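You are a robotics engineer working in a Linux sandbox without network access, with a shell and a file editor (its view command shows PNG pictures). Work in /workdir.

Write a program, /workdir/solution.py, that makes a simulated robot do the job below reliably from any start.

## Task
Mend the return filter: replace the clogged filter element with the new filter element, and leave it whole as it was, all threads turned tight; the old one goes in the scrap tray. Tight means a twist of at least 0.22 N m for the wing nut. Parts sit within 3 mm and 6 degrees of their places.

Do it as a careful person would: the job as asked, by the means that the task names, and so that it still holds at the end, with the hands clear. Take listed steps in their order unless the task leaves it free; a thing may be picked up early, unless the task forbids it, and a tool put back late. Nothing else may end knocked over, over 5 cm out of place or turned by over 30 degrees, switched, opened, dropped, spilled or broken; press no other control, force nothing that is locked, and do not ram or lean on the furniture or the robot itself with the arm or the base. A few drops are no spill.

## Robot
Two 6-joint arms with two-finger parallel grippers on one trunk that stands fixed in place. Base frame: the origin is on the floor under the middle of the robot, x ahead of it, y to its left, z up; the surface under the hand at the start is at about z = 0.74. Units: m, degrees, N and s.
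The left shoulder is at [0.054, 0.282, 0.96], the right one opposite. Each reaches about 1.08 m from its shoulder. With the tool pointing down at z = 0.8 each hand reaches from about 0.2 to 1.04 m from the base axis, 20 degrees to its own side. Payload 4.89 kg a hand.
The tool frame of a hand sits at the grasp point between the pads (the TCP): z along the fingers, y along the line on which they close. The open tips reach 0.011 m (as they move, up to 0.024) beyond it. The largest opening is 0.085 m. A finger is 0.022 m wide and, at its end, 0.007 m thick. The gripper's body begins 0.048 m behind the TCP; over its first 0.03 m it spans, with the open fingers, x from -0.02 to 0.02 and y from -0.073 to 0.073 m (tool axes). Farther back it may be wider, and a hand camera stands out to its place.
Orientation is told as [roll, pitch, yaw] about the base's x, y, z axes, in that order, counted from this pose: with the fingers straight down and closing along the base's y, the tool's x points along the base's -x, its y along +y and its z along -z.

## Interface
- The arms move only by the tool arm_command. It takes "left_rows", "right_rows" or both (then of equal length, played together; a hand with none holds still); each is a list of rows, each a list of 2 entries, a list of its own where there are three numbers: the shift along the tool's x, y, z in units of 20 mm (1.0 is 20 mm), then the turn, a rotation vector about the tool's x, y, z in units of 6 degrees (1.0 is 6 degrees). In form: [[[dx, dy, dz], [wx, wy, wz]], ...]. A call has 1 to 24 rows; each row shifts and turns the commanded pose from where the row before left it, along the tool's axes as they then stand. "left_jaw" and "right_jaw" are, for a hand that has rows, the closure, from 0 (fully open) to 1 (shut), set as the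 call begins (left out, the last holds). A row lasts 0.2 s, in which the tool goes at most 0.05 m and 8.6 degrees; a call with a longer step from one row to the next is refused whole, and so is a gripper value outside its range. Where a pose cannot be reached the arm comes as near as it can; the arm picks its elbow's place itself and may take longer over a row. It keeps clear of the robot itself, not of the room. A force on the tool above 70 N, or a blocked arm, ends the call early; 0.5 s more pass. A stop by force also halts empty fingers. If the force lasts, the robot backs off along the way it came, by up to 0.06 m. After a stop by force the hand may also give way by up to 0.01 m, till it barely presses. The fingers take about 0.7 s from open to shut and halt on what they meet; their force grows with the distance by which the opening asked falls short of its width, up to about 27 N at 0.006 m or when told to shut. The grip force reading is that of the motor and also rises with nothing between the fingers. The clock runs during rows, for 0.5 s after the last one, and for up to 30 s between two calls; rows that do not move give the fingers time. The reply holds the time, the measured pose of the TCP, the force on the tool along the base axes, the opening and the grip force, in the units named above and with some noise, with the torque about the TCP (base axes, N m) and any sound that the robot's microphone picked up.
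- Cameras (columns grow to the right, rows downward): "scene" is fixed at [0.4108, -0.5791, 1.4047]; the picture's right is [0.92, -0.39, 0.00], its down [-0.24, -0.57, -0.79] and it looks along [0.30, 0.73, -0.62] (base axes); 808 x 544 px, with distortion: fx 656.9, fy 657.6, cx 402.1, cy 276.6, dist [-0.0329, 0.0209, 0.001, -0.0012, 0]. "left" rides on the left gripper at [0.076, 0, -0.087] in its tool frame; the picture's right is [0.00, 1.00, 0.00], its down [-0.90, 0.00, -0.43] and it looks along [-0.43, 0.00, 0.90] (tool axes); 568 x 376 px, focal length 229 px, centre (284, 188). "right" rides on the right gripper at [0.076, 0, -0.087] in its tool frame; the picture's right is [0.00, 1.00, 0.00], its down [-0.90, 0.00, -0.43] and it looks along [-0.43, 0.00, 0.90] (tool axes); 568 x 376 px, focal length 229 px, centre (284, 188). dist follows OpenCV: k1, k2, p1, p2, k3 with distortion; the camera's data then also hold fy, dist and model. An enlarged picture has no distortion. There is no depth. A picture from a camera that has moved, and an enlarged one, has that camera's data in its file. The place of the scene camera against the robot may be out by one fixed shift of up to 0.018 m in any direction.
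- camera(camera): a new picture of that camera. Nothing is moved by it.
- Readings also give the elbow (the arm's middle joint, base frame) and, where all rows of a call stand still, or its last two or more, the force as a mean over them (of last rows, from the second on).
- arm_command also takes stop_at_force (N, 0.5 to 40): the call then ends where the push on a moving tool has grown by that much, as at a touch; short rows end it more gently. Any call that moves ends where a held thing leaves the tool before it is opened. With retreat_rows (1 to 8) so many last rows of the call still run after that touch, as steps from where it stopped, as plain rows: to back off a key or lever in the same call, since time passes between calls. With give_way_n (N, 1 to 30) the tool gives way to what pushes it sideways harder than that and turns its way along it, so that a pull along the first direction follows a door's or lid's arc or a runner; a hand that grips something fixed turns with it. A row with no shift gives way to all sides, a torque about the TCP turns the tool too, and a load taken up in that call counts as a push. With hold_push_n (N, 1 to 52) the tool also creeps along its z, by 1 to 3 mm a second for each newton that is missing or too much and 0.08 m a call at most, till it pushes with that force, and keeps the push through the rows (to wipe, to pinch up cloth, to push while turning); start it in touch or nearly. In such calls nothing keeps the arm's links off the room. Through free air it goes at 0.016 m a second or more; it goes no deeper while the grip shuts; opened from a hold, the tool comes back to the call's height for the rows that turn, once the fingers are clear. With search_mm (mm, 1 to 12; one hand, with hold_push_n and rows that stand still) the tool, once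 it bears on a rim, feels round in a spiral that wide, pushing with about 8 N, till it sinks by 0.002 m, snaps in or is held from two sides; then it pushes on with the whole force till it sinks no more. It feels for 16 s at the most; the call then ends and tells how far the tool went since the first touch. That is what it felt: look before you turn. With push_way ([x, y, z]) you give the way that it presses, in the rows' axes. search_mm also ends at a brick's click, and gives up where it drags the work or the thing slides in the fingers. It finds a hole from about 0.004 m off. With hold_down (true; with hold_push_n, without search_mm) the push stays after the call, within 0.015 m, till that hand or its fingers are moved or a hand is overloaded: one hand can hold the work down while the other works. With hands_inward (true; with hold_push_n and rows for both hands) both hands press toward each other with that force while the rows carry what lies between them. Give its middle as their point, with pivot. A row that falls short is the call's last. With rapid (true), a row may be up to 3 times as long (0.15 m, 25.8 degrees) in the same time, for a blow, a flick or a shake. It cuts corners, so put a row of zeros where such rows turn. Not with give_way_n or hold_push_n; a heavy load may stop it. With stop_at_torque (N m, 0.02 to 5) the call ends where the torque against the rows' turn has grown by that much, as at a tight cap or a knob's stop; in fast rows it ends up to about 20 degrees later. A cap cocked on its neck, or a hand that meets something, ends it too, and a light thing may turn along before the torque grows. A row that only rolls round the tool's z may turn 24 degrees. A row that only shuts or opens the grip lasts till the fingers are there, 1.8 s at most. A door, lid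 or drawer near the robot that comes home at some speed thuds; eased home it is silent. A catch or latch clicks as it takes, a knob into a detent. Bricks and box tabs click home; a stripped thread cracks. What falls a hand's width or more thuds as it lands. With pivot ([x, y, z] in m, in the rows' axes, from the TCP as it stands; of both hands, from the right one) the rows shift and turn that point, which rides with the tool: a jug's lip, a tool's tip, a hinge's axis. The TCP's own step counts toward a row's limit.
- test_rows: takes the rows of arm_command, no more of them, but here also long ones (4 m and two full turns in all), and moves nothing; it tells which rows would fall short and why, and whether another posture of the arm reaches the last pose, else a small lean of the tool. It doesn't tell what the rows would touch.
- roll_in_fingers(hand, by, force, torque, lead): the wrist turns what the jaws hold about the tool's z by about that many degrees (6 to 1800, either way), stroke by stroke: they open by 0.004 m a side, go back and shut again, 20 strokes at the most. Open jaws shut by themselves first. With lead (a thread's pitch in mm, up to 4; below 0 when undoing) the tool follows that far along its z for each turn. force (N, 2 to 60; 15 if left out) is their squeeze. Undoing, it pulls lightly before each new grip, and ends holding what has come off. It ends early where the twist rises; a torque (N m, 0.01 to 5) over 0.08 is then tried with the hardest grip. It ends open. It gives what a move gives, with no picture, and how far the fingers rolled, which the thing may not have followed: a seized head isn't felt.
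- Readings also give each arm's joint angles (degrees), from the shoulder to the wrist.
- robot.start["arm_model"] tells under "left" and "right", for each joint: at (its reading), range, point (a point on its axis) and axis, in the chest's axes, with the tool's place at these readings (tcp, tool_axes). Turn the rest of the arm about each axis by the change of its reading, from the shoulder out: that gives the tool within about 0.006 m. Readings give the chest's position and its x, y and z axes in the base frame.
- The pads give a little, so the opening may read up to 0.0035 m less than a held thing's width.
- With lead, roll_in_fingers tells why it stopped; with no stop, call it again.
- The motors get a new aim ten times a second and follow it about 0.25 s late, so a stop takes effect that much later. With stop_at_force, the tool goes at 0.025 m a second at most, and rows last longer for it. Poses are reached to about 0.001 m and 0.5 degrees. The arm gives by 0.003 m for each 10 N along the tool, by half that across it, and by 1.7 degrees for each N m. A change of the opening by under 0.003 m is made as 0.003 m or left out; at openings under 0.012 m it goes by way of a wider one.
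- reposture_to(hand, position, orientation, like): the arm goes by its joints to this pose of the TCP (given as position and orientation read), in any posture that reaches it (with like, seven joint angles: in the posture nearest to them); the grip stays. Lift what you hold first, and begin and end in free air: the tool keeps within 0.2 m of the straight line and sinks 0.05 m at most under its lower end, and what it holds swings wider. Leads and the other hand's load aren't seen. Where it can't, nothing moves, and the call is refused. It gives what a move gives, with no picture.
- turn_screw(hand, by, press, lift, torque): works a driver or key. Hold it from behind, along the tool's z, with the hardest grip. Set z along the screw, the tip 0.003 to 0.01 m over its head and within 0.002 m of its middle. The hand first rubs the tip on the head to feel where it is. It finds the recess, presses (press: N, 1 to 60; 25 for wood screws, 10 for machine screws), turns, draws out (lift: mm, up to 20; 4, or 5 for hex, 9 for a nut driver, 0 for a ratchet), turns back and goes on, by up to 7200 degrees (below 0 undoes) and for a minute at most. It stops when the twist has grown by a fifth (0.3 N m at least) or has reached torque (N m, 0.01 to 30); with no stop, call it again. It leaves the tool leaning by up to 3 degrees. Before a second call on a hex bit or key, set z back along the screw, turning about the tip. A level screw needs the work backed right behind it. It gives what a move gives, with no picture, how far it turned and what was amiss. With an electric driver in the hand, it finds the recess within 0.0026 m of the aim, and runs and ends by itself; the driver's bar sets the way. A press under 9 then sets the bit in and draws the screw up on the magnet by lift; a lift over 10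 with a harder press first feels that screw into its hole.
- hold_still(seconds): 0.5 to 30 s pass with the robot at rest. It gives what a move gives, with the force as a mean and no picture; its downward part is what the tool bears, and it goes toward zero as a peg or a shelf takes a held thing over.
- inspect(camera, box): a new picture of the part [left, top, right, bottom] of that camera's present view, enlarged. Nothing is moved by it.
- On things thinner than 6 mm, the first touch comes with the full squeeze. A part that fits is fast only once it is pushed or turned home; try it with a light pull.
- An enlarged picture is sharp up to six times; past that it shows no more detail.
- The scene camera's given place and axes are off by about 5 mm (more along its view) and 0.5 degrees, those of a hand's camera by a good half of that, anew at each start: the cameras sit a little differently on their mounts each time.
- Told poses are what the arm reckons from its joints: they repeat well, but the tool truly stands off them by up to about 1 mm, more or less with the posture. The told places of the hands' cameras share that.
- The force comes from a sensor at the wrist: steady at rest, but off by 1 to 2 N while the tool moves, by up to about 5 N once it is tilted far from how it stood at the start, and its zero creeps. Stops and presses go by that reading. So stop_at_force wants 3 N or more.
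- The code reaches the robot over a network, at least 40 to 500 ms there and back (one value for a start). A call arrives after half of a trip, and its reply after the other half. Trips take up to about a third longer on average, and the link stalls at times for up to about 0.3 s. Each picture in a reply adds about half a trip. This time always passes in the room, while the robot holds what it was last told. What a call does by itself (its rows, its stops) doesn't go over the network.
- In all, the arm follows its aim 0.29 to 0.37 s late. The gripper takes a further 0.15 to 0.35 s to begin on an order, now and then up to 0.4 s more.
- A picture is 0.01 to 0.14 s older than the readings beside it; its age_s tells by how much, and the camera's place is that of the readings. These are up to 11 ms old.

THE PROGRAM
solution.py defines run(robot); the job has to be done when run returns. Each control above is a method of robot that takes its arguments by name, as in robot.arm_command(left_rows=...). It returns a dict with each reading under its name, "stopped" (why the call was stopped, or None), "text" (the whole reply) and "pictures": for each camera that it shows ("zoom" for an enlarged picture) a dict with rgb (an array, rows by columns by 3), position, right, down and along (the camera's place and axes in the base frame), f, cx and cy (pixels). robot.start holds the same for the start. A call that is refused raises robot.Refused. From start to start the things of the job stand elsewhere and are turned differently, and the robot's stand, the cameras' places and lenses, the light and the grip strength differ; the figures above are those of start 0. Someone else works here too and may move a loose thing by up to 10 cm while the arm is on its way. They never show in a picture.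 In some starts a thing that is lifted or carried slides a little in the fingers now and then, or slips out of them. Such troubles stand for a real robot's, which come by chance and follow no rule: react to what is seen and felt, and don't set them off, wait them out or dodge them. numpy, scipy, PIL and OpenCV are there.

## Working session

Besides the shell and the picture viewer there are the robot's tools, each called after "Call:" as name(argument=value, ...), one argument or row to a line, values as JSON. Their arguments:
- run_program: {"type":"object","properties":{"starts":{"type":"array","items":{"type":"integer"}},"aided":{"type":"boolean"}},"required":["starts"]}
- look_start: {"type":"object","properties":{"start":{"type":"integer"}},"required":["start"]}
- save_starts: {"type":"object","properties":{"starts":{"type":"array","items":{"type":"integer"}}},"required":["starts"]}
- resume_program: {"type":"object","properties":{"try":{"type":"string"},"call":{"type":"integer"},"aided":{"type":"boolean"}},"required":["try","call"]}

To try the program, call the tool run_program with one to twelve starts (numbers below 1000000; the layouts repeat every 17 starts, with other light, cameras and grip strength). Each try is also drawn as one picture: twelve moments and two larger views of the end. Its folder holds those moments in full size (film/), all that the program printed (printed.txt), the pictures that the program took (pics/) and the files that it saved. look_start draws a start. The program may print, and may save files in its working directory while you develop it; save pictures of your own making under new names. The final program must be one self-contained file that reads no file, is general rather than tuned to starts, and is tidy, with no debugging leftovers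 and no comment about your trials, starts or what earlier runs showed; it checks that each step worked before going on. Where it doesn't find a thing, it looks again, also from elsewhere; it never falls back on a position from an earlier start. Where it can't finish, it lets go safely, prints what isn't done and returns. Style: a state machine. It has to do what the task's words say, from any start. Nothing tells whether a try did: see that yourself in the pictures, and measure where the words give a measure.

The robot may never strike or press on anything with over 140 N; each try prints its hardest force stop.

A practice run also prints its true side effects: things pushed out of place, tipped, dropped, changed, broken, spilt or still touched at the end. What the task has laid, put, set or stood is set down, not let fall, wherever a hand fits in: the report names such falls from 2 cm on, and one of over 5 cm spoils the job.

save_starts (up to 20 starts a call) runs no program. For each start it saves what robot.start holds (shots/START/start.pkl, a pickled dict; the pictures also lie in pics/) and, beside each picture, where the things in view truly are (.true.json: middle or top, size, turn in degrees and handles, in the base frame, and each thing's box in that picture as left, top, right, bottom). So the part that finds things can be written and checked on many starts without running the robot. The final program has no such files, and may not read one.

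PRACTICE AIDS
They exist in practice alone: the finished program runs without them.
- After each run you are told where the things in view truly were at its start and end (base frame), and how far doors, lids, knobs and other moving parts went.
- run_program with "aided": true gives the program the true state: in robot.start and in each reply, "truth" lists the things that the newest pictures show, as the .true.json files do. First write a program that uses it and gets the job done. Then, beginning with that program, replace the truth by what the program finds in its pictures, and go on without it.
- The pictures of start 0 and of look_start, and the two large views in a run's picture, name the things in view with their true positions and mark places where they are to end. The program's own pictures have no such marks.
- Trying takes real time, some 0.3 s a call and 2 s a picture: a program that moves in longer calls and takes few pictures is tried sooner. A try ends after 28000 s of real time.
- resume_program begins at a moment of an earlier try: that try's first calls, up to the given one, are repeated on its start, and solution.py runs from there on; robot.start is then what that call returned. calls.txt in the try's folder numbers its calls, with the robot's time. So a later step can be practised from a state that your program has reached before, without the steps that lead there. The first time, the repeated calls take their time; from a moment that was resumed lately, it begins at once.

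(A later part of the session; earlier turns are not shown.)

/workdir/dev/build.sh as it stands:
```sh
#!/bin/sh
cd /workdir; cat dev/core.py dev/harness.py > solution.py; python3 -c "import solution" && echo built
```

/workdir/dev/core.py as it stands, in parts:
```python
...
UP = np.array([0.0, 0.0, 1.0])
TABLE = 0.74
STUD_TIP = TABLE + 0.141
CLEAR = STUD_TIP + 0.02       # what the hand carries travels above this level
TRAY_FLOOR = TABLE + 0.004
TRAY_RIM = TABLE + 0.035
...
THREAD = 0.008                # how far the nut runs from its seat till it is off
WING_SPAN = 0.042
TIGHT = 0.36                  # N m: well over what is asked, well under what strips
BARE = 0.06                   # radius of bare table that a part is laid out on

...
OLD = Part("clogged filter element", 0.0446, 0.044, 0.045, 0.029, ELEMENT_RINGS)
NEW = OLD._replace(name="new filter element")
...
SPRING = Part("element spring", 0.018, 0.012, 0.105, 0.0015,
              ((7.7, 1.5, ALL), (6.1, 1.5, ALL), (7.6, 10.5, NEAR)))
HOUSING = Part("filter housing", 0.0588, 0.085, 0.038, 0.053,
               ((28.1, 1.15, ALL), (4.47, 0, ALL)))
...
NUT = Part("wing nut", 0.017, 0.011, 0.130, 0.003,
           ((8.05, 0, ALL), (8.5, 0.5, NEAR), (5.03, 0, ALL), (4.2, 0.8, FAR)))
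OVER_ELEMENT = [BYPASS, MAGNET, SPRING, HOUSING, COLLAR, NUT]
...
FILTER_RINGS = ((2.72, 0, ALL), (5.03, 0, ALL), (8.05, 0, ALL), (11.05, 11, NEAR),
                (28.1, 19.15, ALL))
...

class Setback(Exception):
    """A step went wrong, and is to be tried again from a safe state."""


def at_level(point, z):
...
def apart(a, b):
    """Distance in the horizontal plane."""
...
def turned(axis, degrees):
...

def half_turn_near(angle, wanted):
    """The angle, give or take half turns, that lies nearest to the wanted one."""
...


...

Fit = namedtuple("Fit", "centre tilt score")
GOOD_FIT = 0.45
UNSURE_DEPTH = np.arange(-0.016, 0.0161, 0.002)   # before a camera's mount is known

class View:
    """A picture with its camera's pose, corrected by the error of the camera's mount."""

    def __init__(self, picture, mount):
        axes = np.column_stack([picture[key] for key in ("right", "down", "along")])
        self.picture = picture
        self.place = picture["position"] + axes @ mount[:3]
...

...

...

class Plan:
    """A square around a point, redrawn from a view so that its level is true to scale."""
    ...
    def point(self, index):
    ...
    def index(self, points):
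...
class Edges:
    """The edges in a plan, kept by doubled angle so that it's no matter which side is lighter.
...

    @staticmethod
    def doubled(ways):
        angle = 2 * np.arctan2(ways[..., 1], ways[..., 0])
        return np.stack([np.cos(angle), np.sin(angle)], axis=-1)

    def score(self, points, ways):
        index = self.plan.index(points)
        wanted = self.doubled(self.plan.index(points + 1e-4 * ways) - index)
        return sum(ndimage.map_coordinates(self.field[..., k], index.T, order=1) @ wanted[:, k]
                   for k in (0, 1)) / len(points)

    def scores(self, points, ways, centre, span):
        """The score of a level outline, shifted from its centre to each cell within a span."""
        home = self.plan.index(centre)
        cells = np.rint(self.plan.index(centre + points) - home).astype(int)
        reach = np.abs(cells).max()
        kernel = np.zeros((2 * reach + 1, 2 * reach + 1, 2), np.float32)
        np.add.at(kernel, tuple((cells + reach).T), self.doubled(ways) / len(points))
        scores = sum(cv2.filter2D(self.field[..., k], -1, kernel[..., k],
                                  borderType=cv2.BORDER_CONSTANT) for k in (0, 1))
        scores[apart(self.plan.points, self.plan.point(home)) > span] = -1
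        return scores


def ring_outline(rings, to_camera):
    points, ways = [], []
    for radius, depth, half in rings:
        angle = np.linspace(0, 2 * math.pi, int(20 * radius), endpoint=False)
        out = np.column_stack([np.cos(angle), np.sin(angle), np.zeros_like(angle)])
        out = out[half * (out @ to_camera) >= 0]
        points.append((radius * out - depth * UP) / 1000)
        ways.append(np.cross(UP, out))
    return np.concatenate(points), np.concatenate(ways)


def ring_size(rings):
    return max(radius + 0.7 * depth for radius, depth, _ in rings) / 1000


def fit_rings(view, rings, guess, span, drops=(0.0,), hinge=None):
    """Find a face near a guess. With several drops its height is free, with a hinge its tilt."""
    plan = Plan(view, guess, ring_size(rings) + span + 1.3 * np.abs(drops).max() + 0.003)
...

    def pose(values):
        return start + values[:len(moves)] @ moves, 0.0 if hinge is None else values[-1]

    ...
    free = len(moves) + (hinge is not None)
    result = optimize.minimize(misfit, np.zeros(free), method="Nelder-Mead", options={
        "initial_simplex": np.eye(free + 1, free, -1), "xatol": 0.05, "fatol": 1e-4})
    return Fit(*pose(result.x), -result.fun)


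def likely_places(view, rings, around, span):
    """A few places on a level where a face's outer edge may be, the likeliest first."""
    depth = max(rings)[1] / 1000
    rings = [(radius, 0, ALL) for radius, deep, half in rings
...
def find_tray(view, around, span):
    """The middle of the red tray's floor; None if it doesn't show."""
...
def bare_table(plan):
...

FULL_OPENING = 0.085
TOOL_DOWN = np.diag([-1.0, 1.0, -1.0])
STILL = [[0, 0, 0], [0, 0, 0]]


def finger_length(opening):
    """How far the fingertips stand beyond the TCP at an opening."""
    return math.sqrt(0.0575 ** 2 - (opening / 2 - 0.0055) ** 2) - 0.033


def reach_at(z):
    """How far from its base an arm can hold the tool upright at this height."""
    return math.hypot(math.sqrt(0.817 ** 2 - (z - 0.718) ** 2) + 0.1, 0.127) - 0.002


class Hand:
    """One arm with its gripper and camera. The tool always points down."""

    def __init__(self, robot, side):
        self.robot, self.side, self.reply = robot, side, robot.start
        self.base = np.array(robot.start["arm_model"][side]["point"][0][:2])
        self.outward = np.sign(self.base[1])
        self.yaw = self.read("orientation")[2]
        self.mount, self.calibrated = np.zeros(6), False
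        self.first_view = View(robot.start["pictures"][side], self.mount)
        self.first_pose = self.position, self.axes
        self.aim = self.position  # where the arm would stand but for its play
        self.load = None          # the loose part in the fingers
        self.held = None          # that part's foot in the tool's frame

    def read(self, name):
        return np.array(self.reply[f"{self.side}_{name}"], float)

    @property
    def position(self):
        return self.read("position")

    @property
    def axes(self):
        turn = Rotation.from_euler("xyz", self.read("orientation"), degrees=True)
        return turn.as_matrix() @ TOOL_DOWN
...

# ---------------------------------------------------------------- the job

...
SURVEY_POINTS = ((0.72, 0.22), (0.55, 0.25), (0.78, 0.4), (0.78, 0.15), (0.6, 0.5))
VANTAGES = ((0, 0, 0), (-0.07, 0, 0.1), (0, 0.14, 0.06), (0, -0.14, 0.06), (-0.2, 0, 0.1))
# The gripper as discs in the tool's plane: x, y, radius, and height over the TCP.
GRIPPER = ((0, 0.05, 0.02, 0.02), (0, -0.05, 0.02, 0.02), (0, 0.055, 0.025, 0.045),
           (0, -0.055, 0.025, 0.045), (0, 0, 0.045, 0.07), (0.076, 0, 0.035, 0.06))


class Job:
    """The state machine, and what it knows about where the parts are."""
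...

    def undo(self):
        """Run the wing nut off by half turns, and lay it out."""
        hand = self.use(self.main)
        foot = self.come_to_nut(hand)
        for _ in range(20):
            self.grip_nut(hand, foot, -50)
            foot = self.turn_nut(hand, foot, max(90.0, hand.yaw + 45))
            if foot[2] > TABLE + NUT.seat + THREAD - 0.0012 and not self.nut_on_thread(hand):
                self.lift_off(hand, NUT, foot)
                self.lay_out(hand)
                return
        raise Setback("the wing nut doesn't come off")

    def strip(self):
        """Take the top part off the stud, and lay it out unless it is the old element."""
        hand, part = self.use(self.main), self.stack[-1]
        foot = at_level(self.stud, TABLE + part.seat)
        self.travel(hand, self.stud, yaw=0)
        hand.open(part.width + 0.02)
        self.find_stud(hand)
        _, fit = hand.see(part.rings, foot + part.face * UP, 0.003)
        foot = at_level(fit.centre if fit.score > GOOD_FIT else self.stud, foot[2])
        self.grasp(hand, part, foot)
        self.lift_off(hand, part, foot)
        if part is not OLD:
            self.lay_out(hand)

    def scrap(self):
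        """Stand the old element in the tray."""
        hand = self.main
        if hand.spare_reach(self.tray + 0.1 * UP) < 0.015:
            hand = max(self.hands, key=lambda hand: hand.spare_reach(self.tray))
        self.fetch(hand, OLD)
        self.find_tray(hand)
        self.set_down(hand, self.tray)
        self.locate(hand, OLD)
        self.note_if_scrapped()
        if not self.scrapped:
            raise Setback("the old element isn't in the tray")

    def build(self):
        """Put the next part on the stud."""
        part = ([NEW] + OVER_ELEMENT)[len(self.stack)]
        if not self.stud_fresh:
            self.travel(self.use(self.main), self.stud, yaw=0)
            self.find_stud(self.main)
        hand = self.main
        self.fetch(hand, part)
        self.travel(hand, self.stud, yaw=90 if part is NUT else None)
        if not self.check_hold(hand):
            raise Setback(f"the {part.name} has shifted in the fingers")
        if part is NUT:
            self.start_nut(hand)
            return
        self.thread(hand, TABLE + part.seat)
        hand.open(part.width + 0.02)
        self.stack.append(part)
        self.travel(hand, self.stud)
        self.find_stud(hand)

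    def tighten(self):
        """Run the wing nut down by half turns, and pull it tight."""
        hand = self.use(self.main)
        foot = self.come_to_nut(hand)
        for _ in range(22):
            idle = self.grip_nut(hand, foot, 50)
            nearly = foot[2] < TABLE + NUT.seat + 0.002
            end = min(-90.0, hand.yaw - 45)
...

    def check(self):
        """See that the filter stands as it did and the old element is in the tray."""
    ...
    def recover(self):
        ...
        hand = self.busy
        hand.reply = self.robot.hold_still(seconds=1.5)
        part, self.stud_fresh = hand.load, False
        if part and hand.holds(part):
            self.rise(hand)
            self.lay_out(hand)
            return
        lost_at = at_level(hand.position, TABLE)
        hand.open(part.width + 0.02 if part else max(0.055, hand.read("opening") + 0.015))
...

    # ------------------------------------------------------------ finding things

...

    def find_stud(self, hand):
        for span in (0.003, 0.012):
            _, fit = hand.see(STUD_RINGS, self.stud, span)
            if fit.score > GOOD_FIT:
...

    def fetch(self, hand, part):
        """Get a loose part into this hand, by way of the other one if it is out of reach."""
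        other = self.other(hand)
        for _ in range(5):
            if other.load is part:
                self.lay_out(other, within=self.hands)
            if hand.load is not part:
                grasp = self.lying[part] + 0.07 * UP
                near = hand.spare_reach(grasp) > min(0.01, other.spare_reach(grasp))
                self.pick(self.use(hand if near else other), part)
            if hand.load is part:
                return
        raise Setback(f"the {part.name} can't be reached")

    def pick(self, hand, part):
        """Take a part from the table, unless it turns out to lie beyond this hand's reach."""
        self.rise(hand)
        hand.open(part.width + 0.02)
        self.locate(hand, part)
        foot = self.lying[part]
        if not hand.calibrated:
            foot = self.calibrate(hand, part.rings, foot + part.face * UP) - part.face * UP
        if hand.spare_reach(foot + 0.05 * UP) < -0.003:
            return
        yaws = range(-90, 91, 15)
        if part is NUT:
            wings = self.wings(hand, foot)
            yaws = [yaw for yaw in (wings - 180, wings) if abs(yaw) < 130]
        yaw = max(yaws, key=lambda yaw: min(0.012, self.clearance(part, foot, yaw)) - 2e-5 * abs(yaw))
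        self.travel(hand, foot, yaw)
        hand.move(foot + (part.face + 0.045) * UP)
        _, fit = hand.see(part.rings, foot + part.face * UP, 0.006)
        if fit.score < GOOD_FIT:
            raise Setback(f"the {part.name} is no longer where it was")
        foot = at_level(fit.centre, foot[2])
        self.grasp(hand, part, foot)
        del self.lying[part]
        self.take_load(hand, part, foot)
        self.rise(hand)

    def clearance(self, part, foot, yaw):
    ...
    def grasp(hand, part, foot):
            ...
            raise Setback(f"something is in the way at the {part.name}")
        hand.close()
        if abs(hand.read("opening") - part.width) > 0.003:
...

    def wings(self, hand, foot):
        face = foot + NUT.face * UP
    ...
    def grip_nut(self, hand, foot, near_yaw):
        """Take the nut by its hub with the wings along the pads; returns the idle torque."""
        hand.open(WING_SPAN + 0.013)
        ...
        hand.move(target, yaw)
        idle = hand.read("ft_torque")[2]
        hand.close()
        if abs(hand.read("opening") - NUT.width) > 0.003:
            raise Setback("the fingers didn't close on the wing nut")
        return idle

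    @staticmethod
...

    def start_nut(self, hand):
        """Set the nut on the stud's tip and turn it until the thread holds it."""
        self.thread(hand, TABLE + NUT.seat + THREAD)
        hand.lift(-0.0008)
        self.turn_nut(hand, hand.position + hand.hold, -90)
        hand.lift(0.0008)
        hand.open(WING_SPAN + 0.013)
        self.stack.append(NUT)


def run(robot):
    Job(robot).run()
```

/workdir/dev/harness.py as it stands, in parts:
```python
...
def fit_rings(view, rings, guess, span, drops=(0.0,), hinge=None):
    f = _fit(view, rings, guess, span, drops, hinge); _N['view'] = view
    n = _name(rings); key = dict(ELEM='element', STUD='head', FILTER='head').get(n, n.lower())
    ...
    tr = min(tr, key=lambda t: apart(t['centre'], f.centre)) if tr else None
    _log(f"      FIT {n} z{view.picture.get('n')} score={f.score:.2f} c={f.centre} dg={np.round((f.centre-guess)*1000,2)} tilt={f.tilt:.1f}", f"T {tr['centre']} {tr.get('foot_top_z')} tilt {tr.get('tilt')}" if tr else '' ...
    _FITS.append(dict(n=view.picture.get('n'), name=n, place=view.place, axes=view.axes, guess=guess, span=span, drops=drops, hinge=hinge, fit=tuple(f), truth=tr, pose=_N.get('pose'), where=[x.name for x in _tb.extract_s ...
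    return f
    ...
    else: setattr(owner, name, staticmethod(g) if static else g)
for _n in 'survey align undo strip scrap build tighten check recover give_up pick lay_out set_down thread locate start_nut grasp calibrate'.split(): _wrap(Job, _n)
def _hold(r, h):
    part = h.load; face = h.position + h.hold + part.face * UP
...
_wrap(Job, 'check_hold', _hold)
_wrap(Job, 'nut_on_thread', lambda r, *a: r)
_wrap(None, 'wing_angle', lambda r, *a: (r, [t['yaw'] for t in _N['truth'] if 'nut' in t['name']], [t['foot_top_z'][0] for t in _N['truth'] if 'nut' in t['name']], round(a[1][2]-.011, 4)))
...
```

View /tmp/m.png

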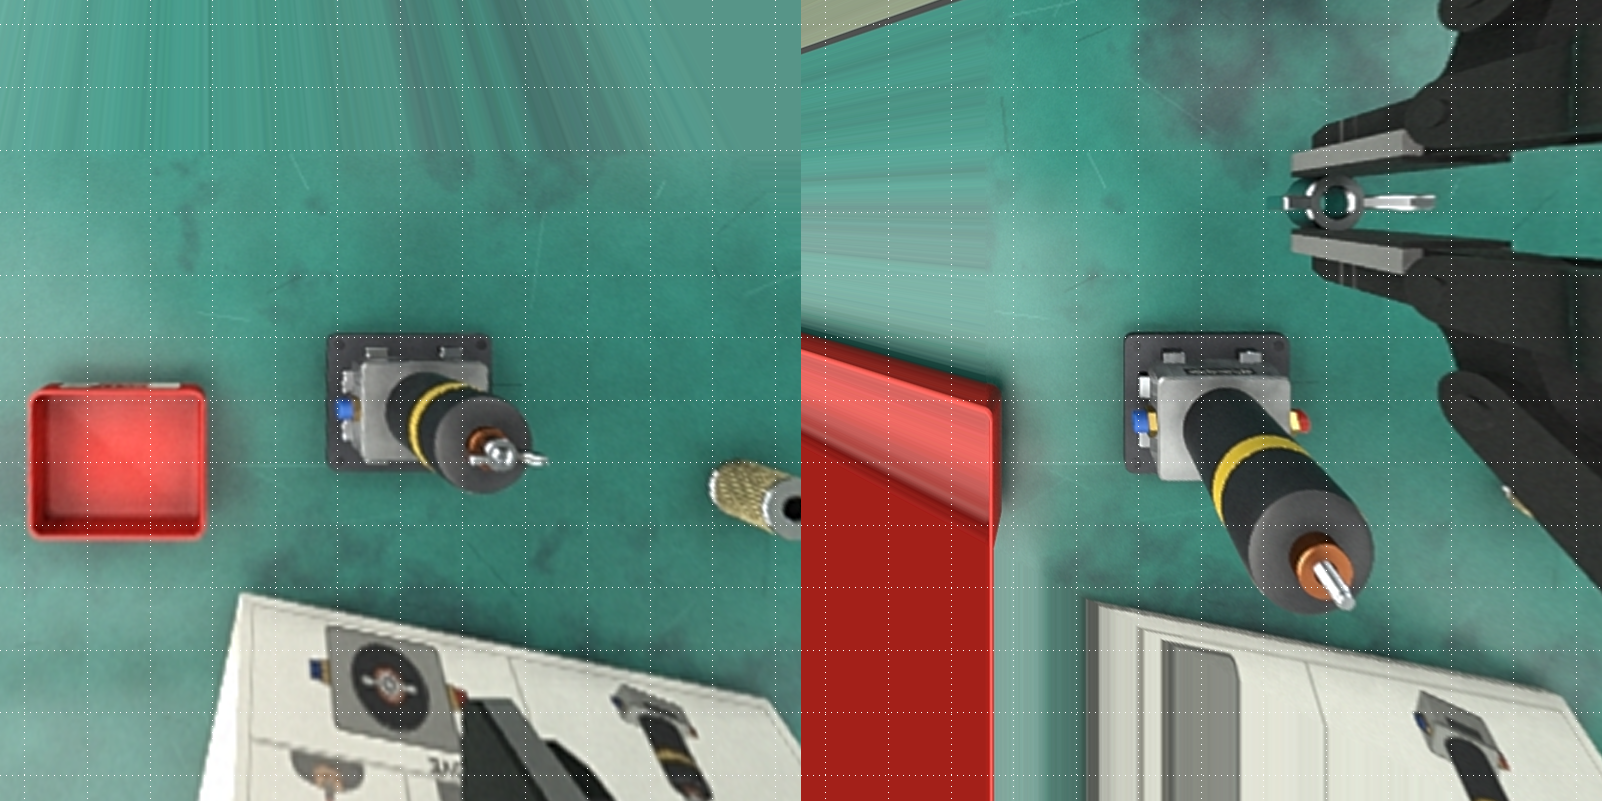

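```bash
cd /workdir && cp dev/core.py dev/core_012.py && python3 - <<'EOF'
s=open('dev/core.py').read()
def rep(a,b,n=1):
    global s
    assert s.count(a)==n,(s.count(a),a)
    s=s.replace(a,b)
def between(a,b,new):
    global s
    i=s.index(a); j=s.index(b,i); s=s[:i]+new+s[j:]

rep("""CLEAR = STUD_TIP + 0.02       # what the hand carries travels above this level
""","""HEAD_TOP = TABLE + 0.045
TRAVEL = STUD_TIP + 0.047     # at this level nothing is in the way of an empty hand
""")
rep("TIGHT = 0.36 ","TIGHT = 0.32 ")
rep("BARE = 0.06    ","BARE = 0.035   ")

between("FULL_OPENING = 0.085","# ---------------------------------------------------------------- the job",'''FULL_OPENING = 0.085
CAMERA = np.array([0.0763, 0.0, -0.0865])   # in the tool's frame
STILL = [[0, 0, 0], [0, 0, 0]]


def tool_axes(yaw, lean=0.0):
    """The tool pointing down, then leaned about its closing line with the camera upmost."""
    return turned(UP, yaw) @ np.diag([-1.0, 1.0, -1.0]) @ turned(np.array([0, 1, 0]), lean)


def turn_between(axes, other):
    return Rotation.from_matrix(axes.T @ other).as_rotvec(degrees=True)


def finger_length(opening):
    """How far the fingertips stand beyond the TCP at an opening."""
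    return math.sqrt(0.0575 ** 2 - (opening / 2 - 0.0055) ** 2) - 0.033


def reach_at(z):
    """How far from its base an arm can hold the tool upright at this height."""
    return math.hypot(math.sqrt(0.817 ** 2 - (z - 0.718) ** 2) + 0.1, 0.127) - 0.002


class Hand:
    """One arm with its gripper and camera."""

    def __init__(self, robot, side):
        self.robot, self.side = robot, side
        self.base = np.array(robot.start["arm_model"][side]["point"][0][:2])
        self.outward = np.sign(self.base[1])
        self.note(robot.start)
        self.aim = self.position              # where the arm would stand but for its play
        self.yaw, self.lean = self.read("orientation")[2], 0.0
        self.load = None                      # the loose part in the fingers
        self.held = None                      # that part's foot, in the tool's frame
        self.sighted = None                   # where its face showed then, in the tool's frame
        picture = robot.start["pictures"][side]
        self.lens = self.axes.T @ camera_axes(picture)
        self.bias = picture["position"] - self.position - self.axes @ CAMERA
        self.mount, self.calibrated = np.zeros(6), False
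        self.first_view = self.view(picture)

    def note(self, reply):
        self.reply = reply
        self.position = self.read("position")
        turn = Rotation.from_euler("xyz", self.read("orientation"), degrees=True)
        self.axes = turn.as_matrix() @ tool_axes(0)

    def read(self, name):
        return np.array(self.reply[f"{self.side}_{name}"], float)

    @property
    def hold(self):
        """From the TCP to the load's foot."""
        return self.axes @ self.held

    def spare_reach(self, point):
        return reach_at(point[2]) - apart(point, self.base)

    def within_reach(self, point):
        short = min(0.0, self.spare_reach(point))
        return point + short * at_level(point[:2] - self.base, 0) / apart(point, self.base)

    def command(self, rows, jaw=None, **stops):
        """Play rows. True if one of the stops ended them."""
        orders = {f"{self.side}_rows": rows}
        if jaw is not None:
            orders[f"{self.side}_jaw"] = jaw
        self.note(self.robot.arm_command(**orders, **stops))
        stopped = self.reply["stopped"]
        if stopped:
            self.aim = self.position
            askew = turn_between(tool_axes(self.yaw, self.lean), self.axes)
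            if np.linalg.norm(askew) > 0.6:
                x, y, _ = self.axes[:, 1]
                self.yaw += (math.degrees(math.atan2(-x, y)) - self.yaw + 180) % 360 - 180
                self.lean = math.degrees(math.asin(self.axes[2, 0])) if self.lean else 0.0
        if self.load and not self.holds(self.load):
            raise Setback(f"the {self.load.name} slipped out")
        if stopped and not stops:
            raise Setback(f"the {self.side} arm was {stopped}")
        return bool(stopped)

    def move(self, target, yaw=None, lean=None, step=0.035, turn_step=22.5, **stops):
        """Go straight to a point, keeping within reach. True if a stop ended the move."""
        start = np.append(self.aim, (self.yaw, self.lean))
        end = np.append(target, (self.yaw if yaw is None else yaw,
                                 self.lean if lean is None else lean))
        length, turn = np.linalg.norm((end - start)[:3]), np.linalg.norm((end - start)[3:])
        if apart(start, end) > 0.005 or start[4] or end[4]:
            turn_step = min(turn_step, 8.0)
        poses = np.linspace(start, end, 1 + math.ceil(max(1, length / step, turn / turn_step)))
        path = [self.aim] + [self.within_reach(pose[:3]) for pose in poses[1:]]
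        tools = [tool_axes(*pose[3:]) for pose in poses]
        askew = turn_between(self.axes, tools[0])
        if turn or length < 0.02 or stops or np.linalg.norm(askew) < 0.4:
            askew = np.zeros(3)
        count = len(poses) - 1
        rows = [[(tools[i].T @ (path[i + 1] - path[i]) / 0.02).tolist(),
                 ((turn_between(tools[i], tools[i + 1]) + askew / count) / 6).tolist()]
                for i in range(count)]
        for first in range(0, count, 24):
            last = min(first + 24, count)
            self.aim, (self.yaw, self.lean) = path[last], poses[last, 3:]
            if self.command(rows[first:last], **stops):
                return True
        miss = self.position - self.aim
        self.aim = self.aim + min(1.0, 0.25 + 2 * length + 1e5 * miss @ miss) * miss
        return False

    def settle(self, target):
        """Go to a point nearby, and correct for the arm's play."""
        for _ in range(5):
            self.aim = self.position
            self.move(target)
            if apart(self.position, target) < 0.0004:
                return

    def lift(self, height, **options):
        return self.move(self.aim + height * UP, **options)

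    def lower_to_touch(self, z, step):
        """Go straight down to a level at most. True if something stopped the tool."""
        touched = math.inf
        while self.lift(z - self.aim[2], step=step, stop_at_force=4):
            if self.position[2] < z + 0.0062 or touched - self.position[2] < 0.001:
                return True
            touched = self.position[2]
        return False

    def open(self, opening):
        self.load = None
        self.command([STILL], jaw=max(0.0, 1 - opening / FULL_OPENING))

    def close(self):
        self.command([STILL], jaw=1.0)

    def holds(self, part):
        return self.read("opening") > part.width / 2 - 0.002

    def feel(self):
        """The mean force on the tool and the torque about the upright, at rest."""
        self.command([STILL] * 4)
        return self.read("ft_force"), self.read("ft_torque")[2]

    def view(self, picture):
        """A picture as a view. It also tells the tool's pose afresh."""
        picture = dict(picture, position=picture["position"] - self.bias)
        self.axes = camera_axes(picture) @ self.lens.T
        self.position = picture["position"] - self.axes @ CAMERA
        return View(picture, self.mount)

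    def picture(self):
        return self.view(self.robot.camera(camera=self.side)["pictures"][self.side])

    def zoom(self, point, radius):
        """An enlarged view of what lies within a radius of a point."""
        right, down, along = (self.axes @ self.lens).T
        whole = dict(self.first_view.picture, right=right, down=down, along=along,
                     position=self.position + self.axes @ CAMERA)
        pixels = View(whole, self.mount).pixels(point + radius * circle(16))
        frame = np.array(whole["rgb"].shape[1::-1])
        size = frame * np.clip((np.ptp(pixels, axis=0) / frame).max(), 1 / 6, 1)
        corner = np.clip((pixels.min(axis=0) + pixels.max(axis=0) - size) / 2, 0, frame - size)
        box = [int(value) for value in np.append(corner, corner + size)]
        return self.view(self.robot.inspect(camera=self.side, box=box)["pictures"]["zoom"])

    def see(self, rings, face, span, drops=None):
        """Look for a face near where it is expected: the view and the best fit."""
        if drops is None:
            drops = (0.0,) if self.calibrated else UNSURE_DEPTH
        slack = span + 0.4 * np.ptp(drops) + 0.002
        view = self.zoom(face - np.mean(drops) * UP, ring_size(rings) + slack)
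        return view, fit_rings(view, rings, face, span, drops)


''')
rep('''def half_turn_near(''','''def circle(count):
    """Level unit vectors, evenly all round."""
    angle = np.linspace(0, 2 * math.pi, count, endpoint=False)
    return np.column_stack([np.cos(angle), np.sin(angle), np.zeros(count)])


def half_turn_near(''')
rep('''class View:''','''def camera_axes(picture):
    return np.column_stack([picture[key] for key in ("right", "down", "along")])


class View:''')
rep('''        axes = np.column_stack([picture[key] for key in ("right", "down", "along")])
        self.picture''','''        axes = camera_axes(picture)
        self.picture''')
rep('''        angle = np.linspace(0, 2 * math.pi, int(20 * radius), endpoint=False)
        out = np.column_stack([np.cos(angle), np.sin(angle), np.zeros_like(angle)])
''','''        out = circle(int(20 * radius))
''')
rep('Fit = namedtuple("Fit", "centre tilt score")','Fit = namedtuple("Fit", "centre score")')
rep('''def fit_rings(view, rings, guess, span, drops=(0.0,), hinge=None):
    """Find a face near a guess. With several drops its height is free, with a hinge its tilt."""''','''def fit_rings(view, rings, guess, span, drops=(0.0,)):
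    """Find a face near a guess. With several drops under that, its height is free."""''')
between("\n    def pose(values):","def likely_places",'''    result = optimize.minimize(
        lambda steps: -edges.score(start + steps @ moves + points, ways), np.zeros(len(moves)),
        method="Nelder-Mead", options={"xatol": 0.05, "fatol": 1e-4,
                                       "initial_simplex": np.eye(len(moves) + 1, len(moves), -1)})
    return Fit(start + result.x @ moves, -result.fun)


''')

# ---- the job
rep("VANTAGES = ((0, 0, 0), ","VANTAGES = ((0.07, 0, 0), ")
rep('''(0.076, 0, 0.035, 0.06))
''','''(0.076, 0, 0.035, 0.06))
# Where a bore is tried on the stud, in the tool's plane, in millimetres from where it should go.
TRIES = ((0, 0), (0, 0), (1.3, 0), (-1.3, 0), (0, 1.3), (0, -1.3), (2.5, 0), (-2.5, 0))
''')
between("    def undo(self):","    def scrap(self):",'''    def undo(self):
        """Run the wing nut off by half turns, and lay it out."""
        hand = self.use(self.main)
        spot = self.choose_spot(hand, NUT, 90, self.stud)
        foot = self.come_to_nut(hand)
        for _ in range(20):
            self.grip_nut(hand, foot, -50)
            foot = self.turn_nut(hand, foot, max(90.0, hand.yaw + 45))
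            if foot[2] > TABLE + NUT.seat + THREAD - 0.0012 and not self.nut_on_thread(hand):
                self.lift_off(hand, hand.position - (NUT.grip + finger_length(NUT.width)) * UP)
                hand.lift(0, yaw=90)
                self.set_down(hand, spot)
                return
        raise Setback("the wing nut doesn't come off")

    def strip(self):
        """Take the top part off the stud, and lay it out unless it is the old element."""
        hand, part = self.use(self.main), self.stack[-1]
        hand.open(part.width + 0.02)
        if part is OLD:
            self.find_tray(hand)
        else:
            spot = self.choose_spot(hand, part, 0, self.stud)
        self.find_stud(hand)
        foot = at_level(self.stud, TABLE + part.seat)
        _, fit = hand.see(part.rings, foot + part.face * UP, 0.003)
        if fit.score > GOOD_FIT and part is not SPRING:
            foot = at_level(fit.centre, foot[2])
        self.grasp(hand, part, foot)
        self.lift_off(hand, foot)
        if part is not OLD:
            self.set_down(hand, spot)

''')
between("    def scrap(self):","    def check(self):",'''    def scrap(self):
        """Stand the old element in the tray."""
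        hand = self.main
        if hand.spare_reach(self.tray + 0.1 * UP) < 0.015:
            hand = max(self.hands, key=lambda hand: hand.spare_reach(self.tray))
        self.fetch(hand, OLD)
        for _ in range(3):
            self.carry(hand, self.tray)
            tray = find_tray(hand.picture(), self.tray, 0.2)
            if tray is None or apart(tray, self.tray) < 0.02:
                break
            self.tray = tray
        self.set_down(hand, self.tray)
        self.find_tray(hand)
        self.locate(hand, OLD)
        self.note_if_scrapped()
        if not self.scrapped:
            raise Setback("the old element isn't in the tray")

    def build(self):
        """Put the next part on the stud."""
        hand, part = self.main, ([NEW] + OVER_ELEMENT)[len(self.stack)]
        if not self.stud_fresh:
            self.find_stud(self.use(hand))
        self.fetch(hand, part)
        self.carry(hand, self.stud)
        self.check_hold(hand)
        if part is NUT:
            self.start_nut(hand)
            return
        self.thread(hand, TABLE + part.seat)
        hand.open(part.width + 0.02)
        self.stack.append(part)
        self.find_stud(hand)

    def tighten(self):
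        """Run the wing nut down by half turns, and pull it tight."""
        hand = self.use(self.main)
        foot = self.come_to_nut(hand)
        _, idle = hand.feel()
        for _ in range(22):
            self.grip_nut(hand, foot, 50)
            nearly = foot[2] < TABLE + NUT.seat + 0.002
            end = min(-90.0, hand.yaw - 45)
            foot = self.turn_nut(hand, foot, end, turn_step=10 if nearly else 22.5,
                                 stop_at_torque=0.12)
            if hand.reply["stopped"] or hand.read("ft_torque")[2] - idle > 0.12:
                self.tight = self.pull_tight(hand, idle)
                if self.tight:
                    hand.open(WING_SPAN + 0.013)
                    return
        raise Setback("the wing nut doesn't get tight")

''')
rep("        self.travel(hand, self.stud)\n        _, fit = hand.see(FILTER_RINGS","        self.travel(hand, self.stud)\n        _, fit = hand.see(FILTER_RINGS")
rep("""        hand.reply = self.robot.hold_still(seconds=1.5)
""","""        hand.note(self.robot.hold_still(seconds=2))
""")
rep("""            self.rise(hand)
            self.lay_out(hand)
            return
""","""            self.set_down(hand, self.choose_spot(hand, part, hand.yaw, hand.position))
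            return
""")
between("    @staticmethod\n    def travel_level","    # ------------------------------------------------------------ finding things",'''    @staticmethod
    def rise(hand):
        if hand.position[2] < TRAVEL - 0.003:
            hand.lift(TRAVEL - hand.aim[2])

    def travel(self, hand, point, yaw=None, higher=0.0):
        """Take the empty hand over a point."""
        self.rise(hand)
        hand.move(at_level(point, TRAVEL + higher), yaw)

    def things(self, but):
        """What stands on the table, as upright cylinders: x, y, radius and top."""
        things = [(self.stud, 0.004, STUD_TIP), (self.stud, 0.062, HEAD_TOP),
                  (self.stud, 0.087, TABLE + 0.012), (self.tray, 0.09, TRAY_RIM)]
        feet = {part: at_level(self.stud, TABLE + part.seat) for part in self.stack}
        things += [(foot, girth(part) / 2, foot[2] + part.face + 0.008 * (part is NUT))
                   for part, foot in {**feet, **self.lying}.items() if part is not but]
        return np.array([(*place[:2], radius, top) for place, radius, top in things])

    def encounters(self, points, yaw, part, opening):
        """The gripper and a part in it against the things about, for the TCP over each point.

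        Returns the sideways gap of each piece to each thing, and the level of the part's
        foot at which that piece just clears that thing.
        """
        tips = -finger_length(part.width)
        pieces = np.array([(0, 0, girth(part) / 2, tips - part.grip), *GRIPPER,
                           *((0, side * (opening / 2 + 0.005), 0.013, tips) for side in (1, -1))])
        places = points[..., None, :2] + pieces[:, :2] @ tool_axes(yaw)[:2, :2].T
        things = self.things(part)
        gaps = apart(places[..., None, :], things) - pieces[:, 2:3] - things[:, 2]
        return gaps, things[:, 3] - (pieces[:, 3:] - pieces[0, 3])

    def clearance(self, feet, yaw, part):
        """How near the open gripper comes to other things around a part with its foot there."""
        gaps, levels = self.encounters(feet, yaw, part, part.width + 0.02)
        low = feet[..., 2, None, None] < levels + 0.005
        return np.where(low, gaps, 1.0).min(axis=(-2, -1))

    def carry(self, hand, place):
        """Carry the load over a place by a short, low way that clears what stands between."""
        part, here = hand.load, hand.aim + hand.hold
        way = np.linspace(here, place, 2 + int(apart(here, place) / 0.004))
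        gaps, levels = self.encounters(way, hand.yaw, part, part.width)
        way[:, 2] = np.where(gaps < 0.01, levels, TABLE + 0.008).max(axis=(1, 2)) + 0.014
        if way[0, 2] > here[2] + 0.003:
            hand.lift(way[0, 2] - here[2], step=0.025)
        way[0, 2] = max(way[0, 2], here[2])
        while len(way) > 1:
            slopes = (way[1:, 2] - way[0, 2]) / np.arange(1, len(way))
            way = way[1 + np.flatnonzero(slopes >= slopes.max() - 1e-9)[-1]:]
            hand.move(way[0] - hand.hold)

''')
rep('''class Setback(''','''def girth(part):
    return WING_SPAN if part is NUT else part.width


class Setback(''')
rep("""    def find_stud(self, hand):
""","""    def find_stud(self, hand):
        self.travel(hand, self.stud, yaw=None if apart(hand.position, self.stud) < 0.01 else 0)
""")
between("    def fetch(self","    def wings(self",'''    def fetch(self, hand, part):
        """Get a loose part into this hand, by way of the other one if it is out of reach."""
        other = self.other(hand)
        for _ in range(5):
            if other.load is part:
                goal = self.tray if part is OLD else self.stud
                spot = self.choose_spot(other, part, other.yaw, (other.position + goal) / 2, hand)
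                self.set_down(other, spot)
            if hand.load is not part:
                grasp = self.lying[part] + 0.07 * UP
                near = hand.spare_reach(grasp) > min(0.01, other.spare_reach(grasp))
                self.pick(self.use(hand if near else other), part)
            if hand.load is part:
                return
        raise Setback(f"the {part.name} can't be reached")

    def pick(self, hand, part):
        """Grip a part on the table, unless it turns out to lie beyond this hand's reach."""
        self.rise(hand)
        hand.open(part.width + 0.02)
        self.locate(hand, part)
        foot = self.lying[part]
        if not hand.calibrated:
            foot = self.calibrate(hand, part.rings, foot + part.face * UP) - part.face * UP
        if hand.spare_reach(foot + 0.05 * UP) < -0.003:
            return
        yaws = sorted(range(-90, 91, 15), key=abs)
        if part is NUT:
            wings = half_turn_near(self.wings(hand, foot), 40)
            yaws = [yaw for yaw in (wings, wings - 180, wings + 180) if abs(yaw) < 135]
        yaw = max(yaws, key=lambda yaw: min(0.012, self.clearance(foot, yaw, part)))
        self.travel(hand, foot, yaw)
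        hand.move(foot + (part.face + 0.045) * UP)
        _, fit = hand.see(part.rings, foot + part.face * UP, 0.006)
        if fit.score < GOOD_FIT:
            raise Setback(f"the {part.name} is no longer where it was")
        if part is not SPRING or apart(fit.centre, foot) > 0.003:
            foot = at_level(fit.centre, foot[2])
        self.grasp(hand, part, foot)
        del self.lying[part]
        self.take_load(hand, part, foot)

    @staticmethod
    def grasp(hand, part, foot):
        """Bring the open fingers down around a part, and close them on it."""
        target = foot + (part.grip + finger_length(part.width)) * UP
        hand.move(target + (part.face - part.grip + 0.004) * UP)
        if hand.move(target, step=0.004, stop_at_force=6):
            raise Setback(f"something is in the way at the {part.name}")
        hand.close()
        if abs(hand.read("opening") - part.width) > 0.003:
            raise Setback(f"the fingers didn't close on the {part.name}")

    @staticmethod
    def take_load(hand, part, foot):
        """Note how a gripped part sits in the fingers, while it still stands where it stood."""
        _, fit = hand.see(part.rings, foot + part.face * UP, 0.003)
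        face = fit.centre if fit.score > GOOD_FIT else foot + part.face * UP
        hand.load, hand.sighted = part, hand.axes.T @ (face - hand.position)
        hand.held = hand.sighted + part.face * UP
        if part is SPRING:  # seen aslant, a coil doesn't show its true middle
            hand.held[:2] = hand.axes[:, 0] @ (foot - hand.position), 0

    def lift_off(self, hand, foot):
        """Ease the gripped top part off its seat."""
        self.take_load(hand, self.stack.pop(), foot)
        self.stud_fresh = False
        hand.lift(0.012, step=0.004)

    @staticmethod
    def check_hold(hand):
        """See that the load sits in the fingers as it did, or how far it has slid down."""
        part = hand.load
        slides = np.arange(-0.001, part.face - part.grip, 0.0001)
        size = ring_size(part.rings) + 0.5 * slides[-1] + 0.003
        middle = hand.sighted + slides.mean() * UP
        view = hand.zoom(hand.position + hand.axes @ middle, size)
        face = hand.position + hand.axes @ hand.sighted
        edges = Edges(Plan(view, face - slides.mean() * UP, size), 0.00025)
        points, ways = ring_outline(part.rings, view.place - face)
        scores = np.array([edges.score(face - slide * UP + points, ways) for slide in slides])
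        best = np.argmax(scores + 0.1 * (slides < 0.001))
        if scores[best] < GOOD_FIT:
            raise Setback(f"the {part.name} has shifted in the fingers")
        hand.held, hand.sighted = (point + slides[best] * UP for point in (hand.held, hand.sighted))

    def choose_spot(self, hand, part, yaw, near, taker=None):
        """A free spot for a part, near a point and well within the reach of who needs it."""
        cost = apart(self.spots, near)
        cost += 20 * np.maximum(0, 0.02 - self.clearance(self.spots, yaw, part))
        for other, foot in self.lying.items():
            gap = 0.11 if other in (OLD, NEW) else (girth(part) + girth(other)) / 2 + 0.03
            cost += 20 * np.maximum(0, gap - apart(self.spots, foot))
        for user in {hand, taker or self.main}:
            cost += 5 * np.maximum(0, apart(self.spots, user.base) + 0.07 - reach_at(TRAVEL))
        for _ in range(min(6, len(cost))):
            spot = self.spots[cost.argmin()]
            if hand.load:
                return spot
            self.travel(hand, spot, yaw=0)
            plan = Plan(hand.picture(), spot, 0.06, 0.002)
            if bare_table(plan)[apart(plan.points, spot) < girth(part) / 2 + 0.005].all():
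                return spot
            cost[apart(self.spots, spot) < 0.04] = math.inf
        raise Setback(f"there is no room for the {part.name}")

    def set_down(self, hand, spot):
        """Carry the load to a spot, lower it until it stands, and let go."""
        part = hand.load
        self.carry(hand, spot)
        slack = part.face - part.grip + 0.003
        level = spot[2] - hand.hold[2]
        if hand.position[2] > level + slack + 0.01:
            hand.lift(level + slack + 0.003 - hand.aim[2], step=0.02)
        hand.lower_to_touch(level - 0.005, 0.0018)
        if not -0.004 < hand.position[2] - level < slack:
            self.spots = self.spots[apart(self.spots, spot) > 0.04]
            raise Setback(f"the {part.name} didn't come to stand")
        self.lying[part] = at_level(hand.position + hand.hold, spot[2])
        hand.open(part.width + 0.02)

    # ------------------------------------------------------------ work on the stud

    def thread(self, hand, seat):
        """Lower the load over the stud to its seat, trying round about where it catches."""
        part = hand.load
        end = seat - hand.hold[2]
        bore = STUD_TIP - hand.hold[2] - (part.face - 0.003 if part is HOUSING else 0)
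        self.stud_fresh = False
        if part is HOUSING:
            hand.settle(at_level(self.stud - hand.hold, hand.position[2]))
            if hand.lower_to_touch(bore + 0.005, 0.003):
                raise Setback("the housing doesn't go over the element")
        for x, y in TRIES:
            aside = hand.axes @ (x, y, 0) / 1000
            hand.settle(at_level(self.stud - hand.hold + aside, bore + 0.005))
            for level, step in ((bore - 0.007, 0.0015), (end + 0.008, 0.003), (end - 0.004, 0.0015)):
                if level < hand.position[2] and hand.lower_to_touch(level, step):
                    break
            if abs(hand.position[2] - end) < 0.0025:
                return
            hand.lift(bore + 0.005 - hand.aim[2], step=0.01)
        raise Setback(f"the {part.name} doesn't go down on the stud")

''')
rep('''returns the idle torque."""''','''"""''')
rep('''with the wings along the pads; """''','''with the wings along the pads."""''')
rep('''        idle = hand.read("ft_torque")[2]
        hand.close()''','''        hand.close()''')
rep('''close on the wing nut")
        return idle
''','''close on the wing nut")
''')
between("    def start_nut(self","def run(robot)",'''    def start_nut(self, hand):
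        """Set the nut on the stud's tip and turn it until the thread holds it."""
        for _ in range(3):
            hand.lift(STUD_TIP + 0.008 - hand.hold[2] - hand.aim[2])
            hand.lift(0, yaw=120)
            self.thread(hand, TABLE + NUT.seat + THREAD)
            hand.lift(-0.0008)
            self.turn_nut(hand, hand.position + hand.hold, -120)
            hand.lift(0.0008)
            if self.nut_on_thread(hand):
                hand.open(WING_SPAN + 0.013)
                self.stack.append(NUT)
                return
        raise Setback("the wing nut doesn't take the thread")

    @staticmethod
    def pull_tight(hand, idle):
        """Turn the gripped nut on in small steps. True once it bears the wanted twist at rest."""
        last = max(-140.0, hand.yaw - 90)
        while (twist := hand.feel()[1] - idle) < TIGHT and hand.yaw > last:
            hand.lift(0, yaw=hand.yaw - np.clip(40 * (TIGHT - twist), 2.5, 12))
        return twist >= TIGHT


''')
open('dev/core.py','w').write(s)
h=open('dev/harness.py').read()
h=h.replace("def fit_rings(view, rings, guess, span, drops=(0.0,), hinge=None):","def fit_rings(view, rings, guess, span, drops=(0.0,)):").replace("span, drops, hinge); _N","span, drops); _N").replace(" tilt={f.tilt:.1f}\", f\"T","\", f\"T").replace("hinge=hinge, ","")
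a=h.index("def _hold("); b=h.index("_wrap(Job, 'nut_on_thread'")
h=h[:a]+'''_ch = Job.check_hold
def _hold(h):
    b = h.held
    try: _ch(h)
    finally: _log(f'      HOLD {h.load.name} held={np.round(b*1000,2)} slid={1000*(h.held-b)[2]:.1f}', [(t['centre'], t['tilt']) for t in _N['truth'] if t['name'] == h.load.name], h.position + h.hold)
Job.check_hold = staticmethod(_hold)
'''+h[b:]
h=h.replace("pick lay_out set_down","pick choose_spot carry set_down")
open('dev/harness.py','w').write(h)
EOF
sh dev/build.sh; python3 -m pyflakes dev/core.py 2>&1 | head; grep -n "CLEAR\|TOOL_DOWN\|lay_out\|travel_level\|first_pose" dev/core.py
```

```text
built
python3.13: No module named pyflakes
```

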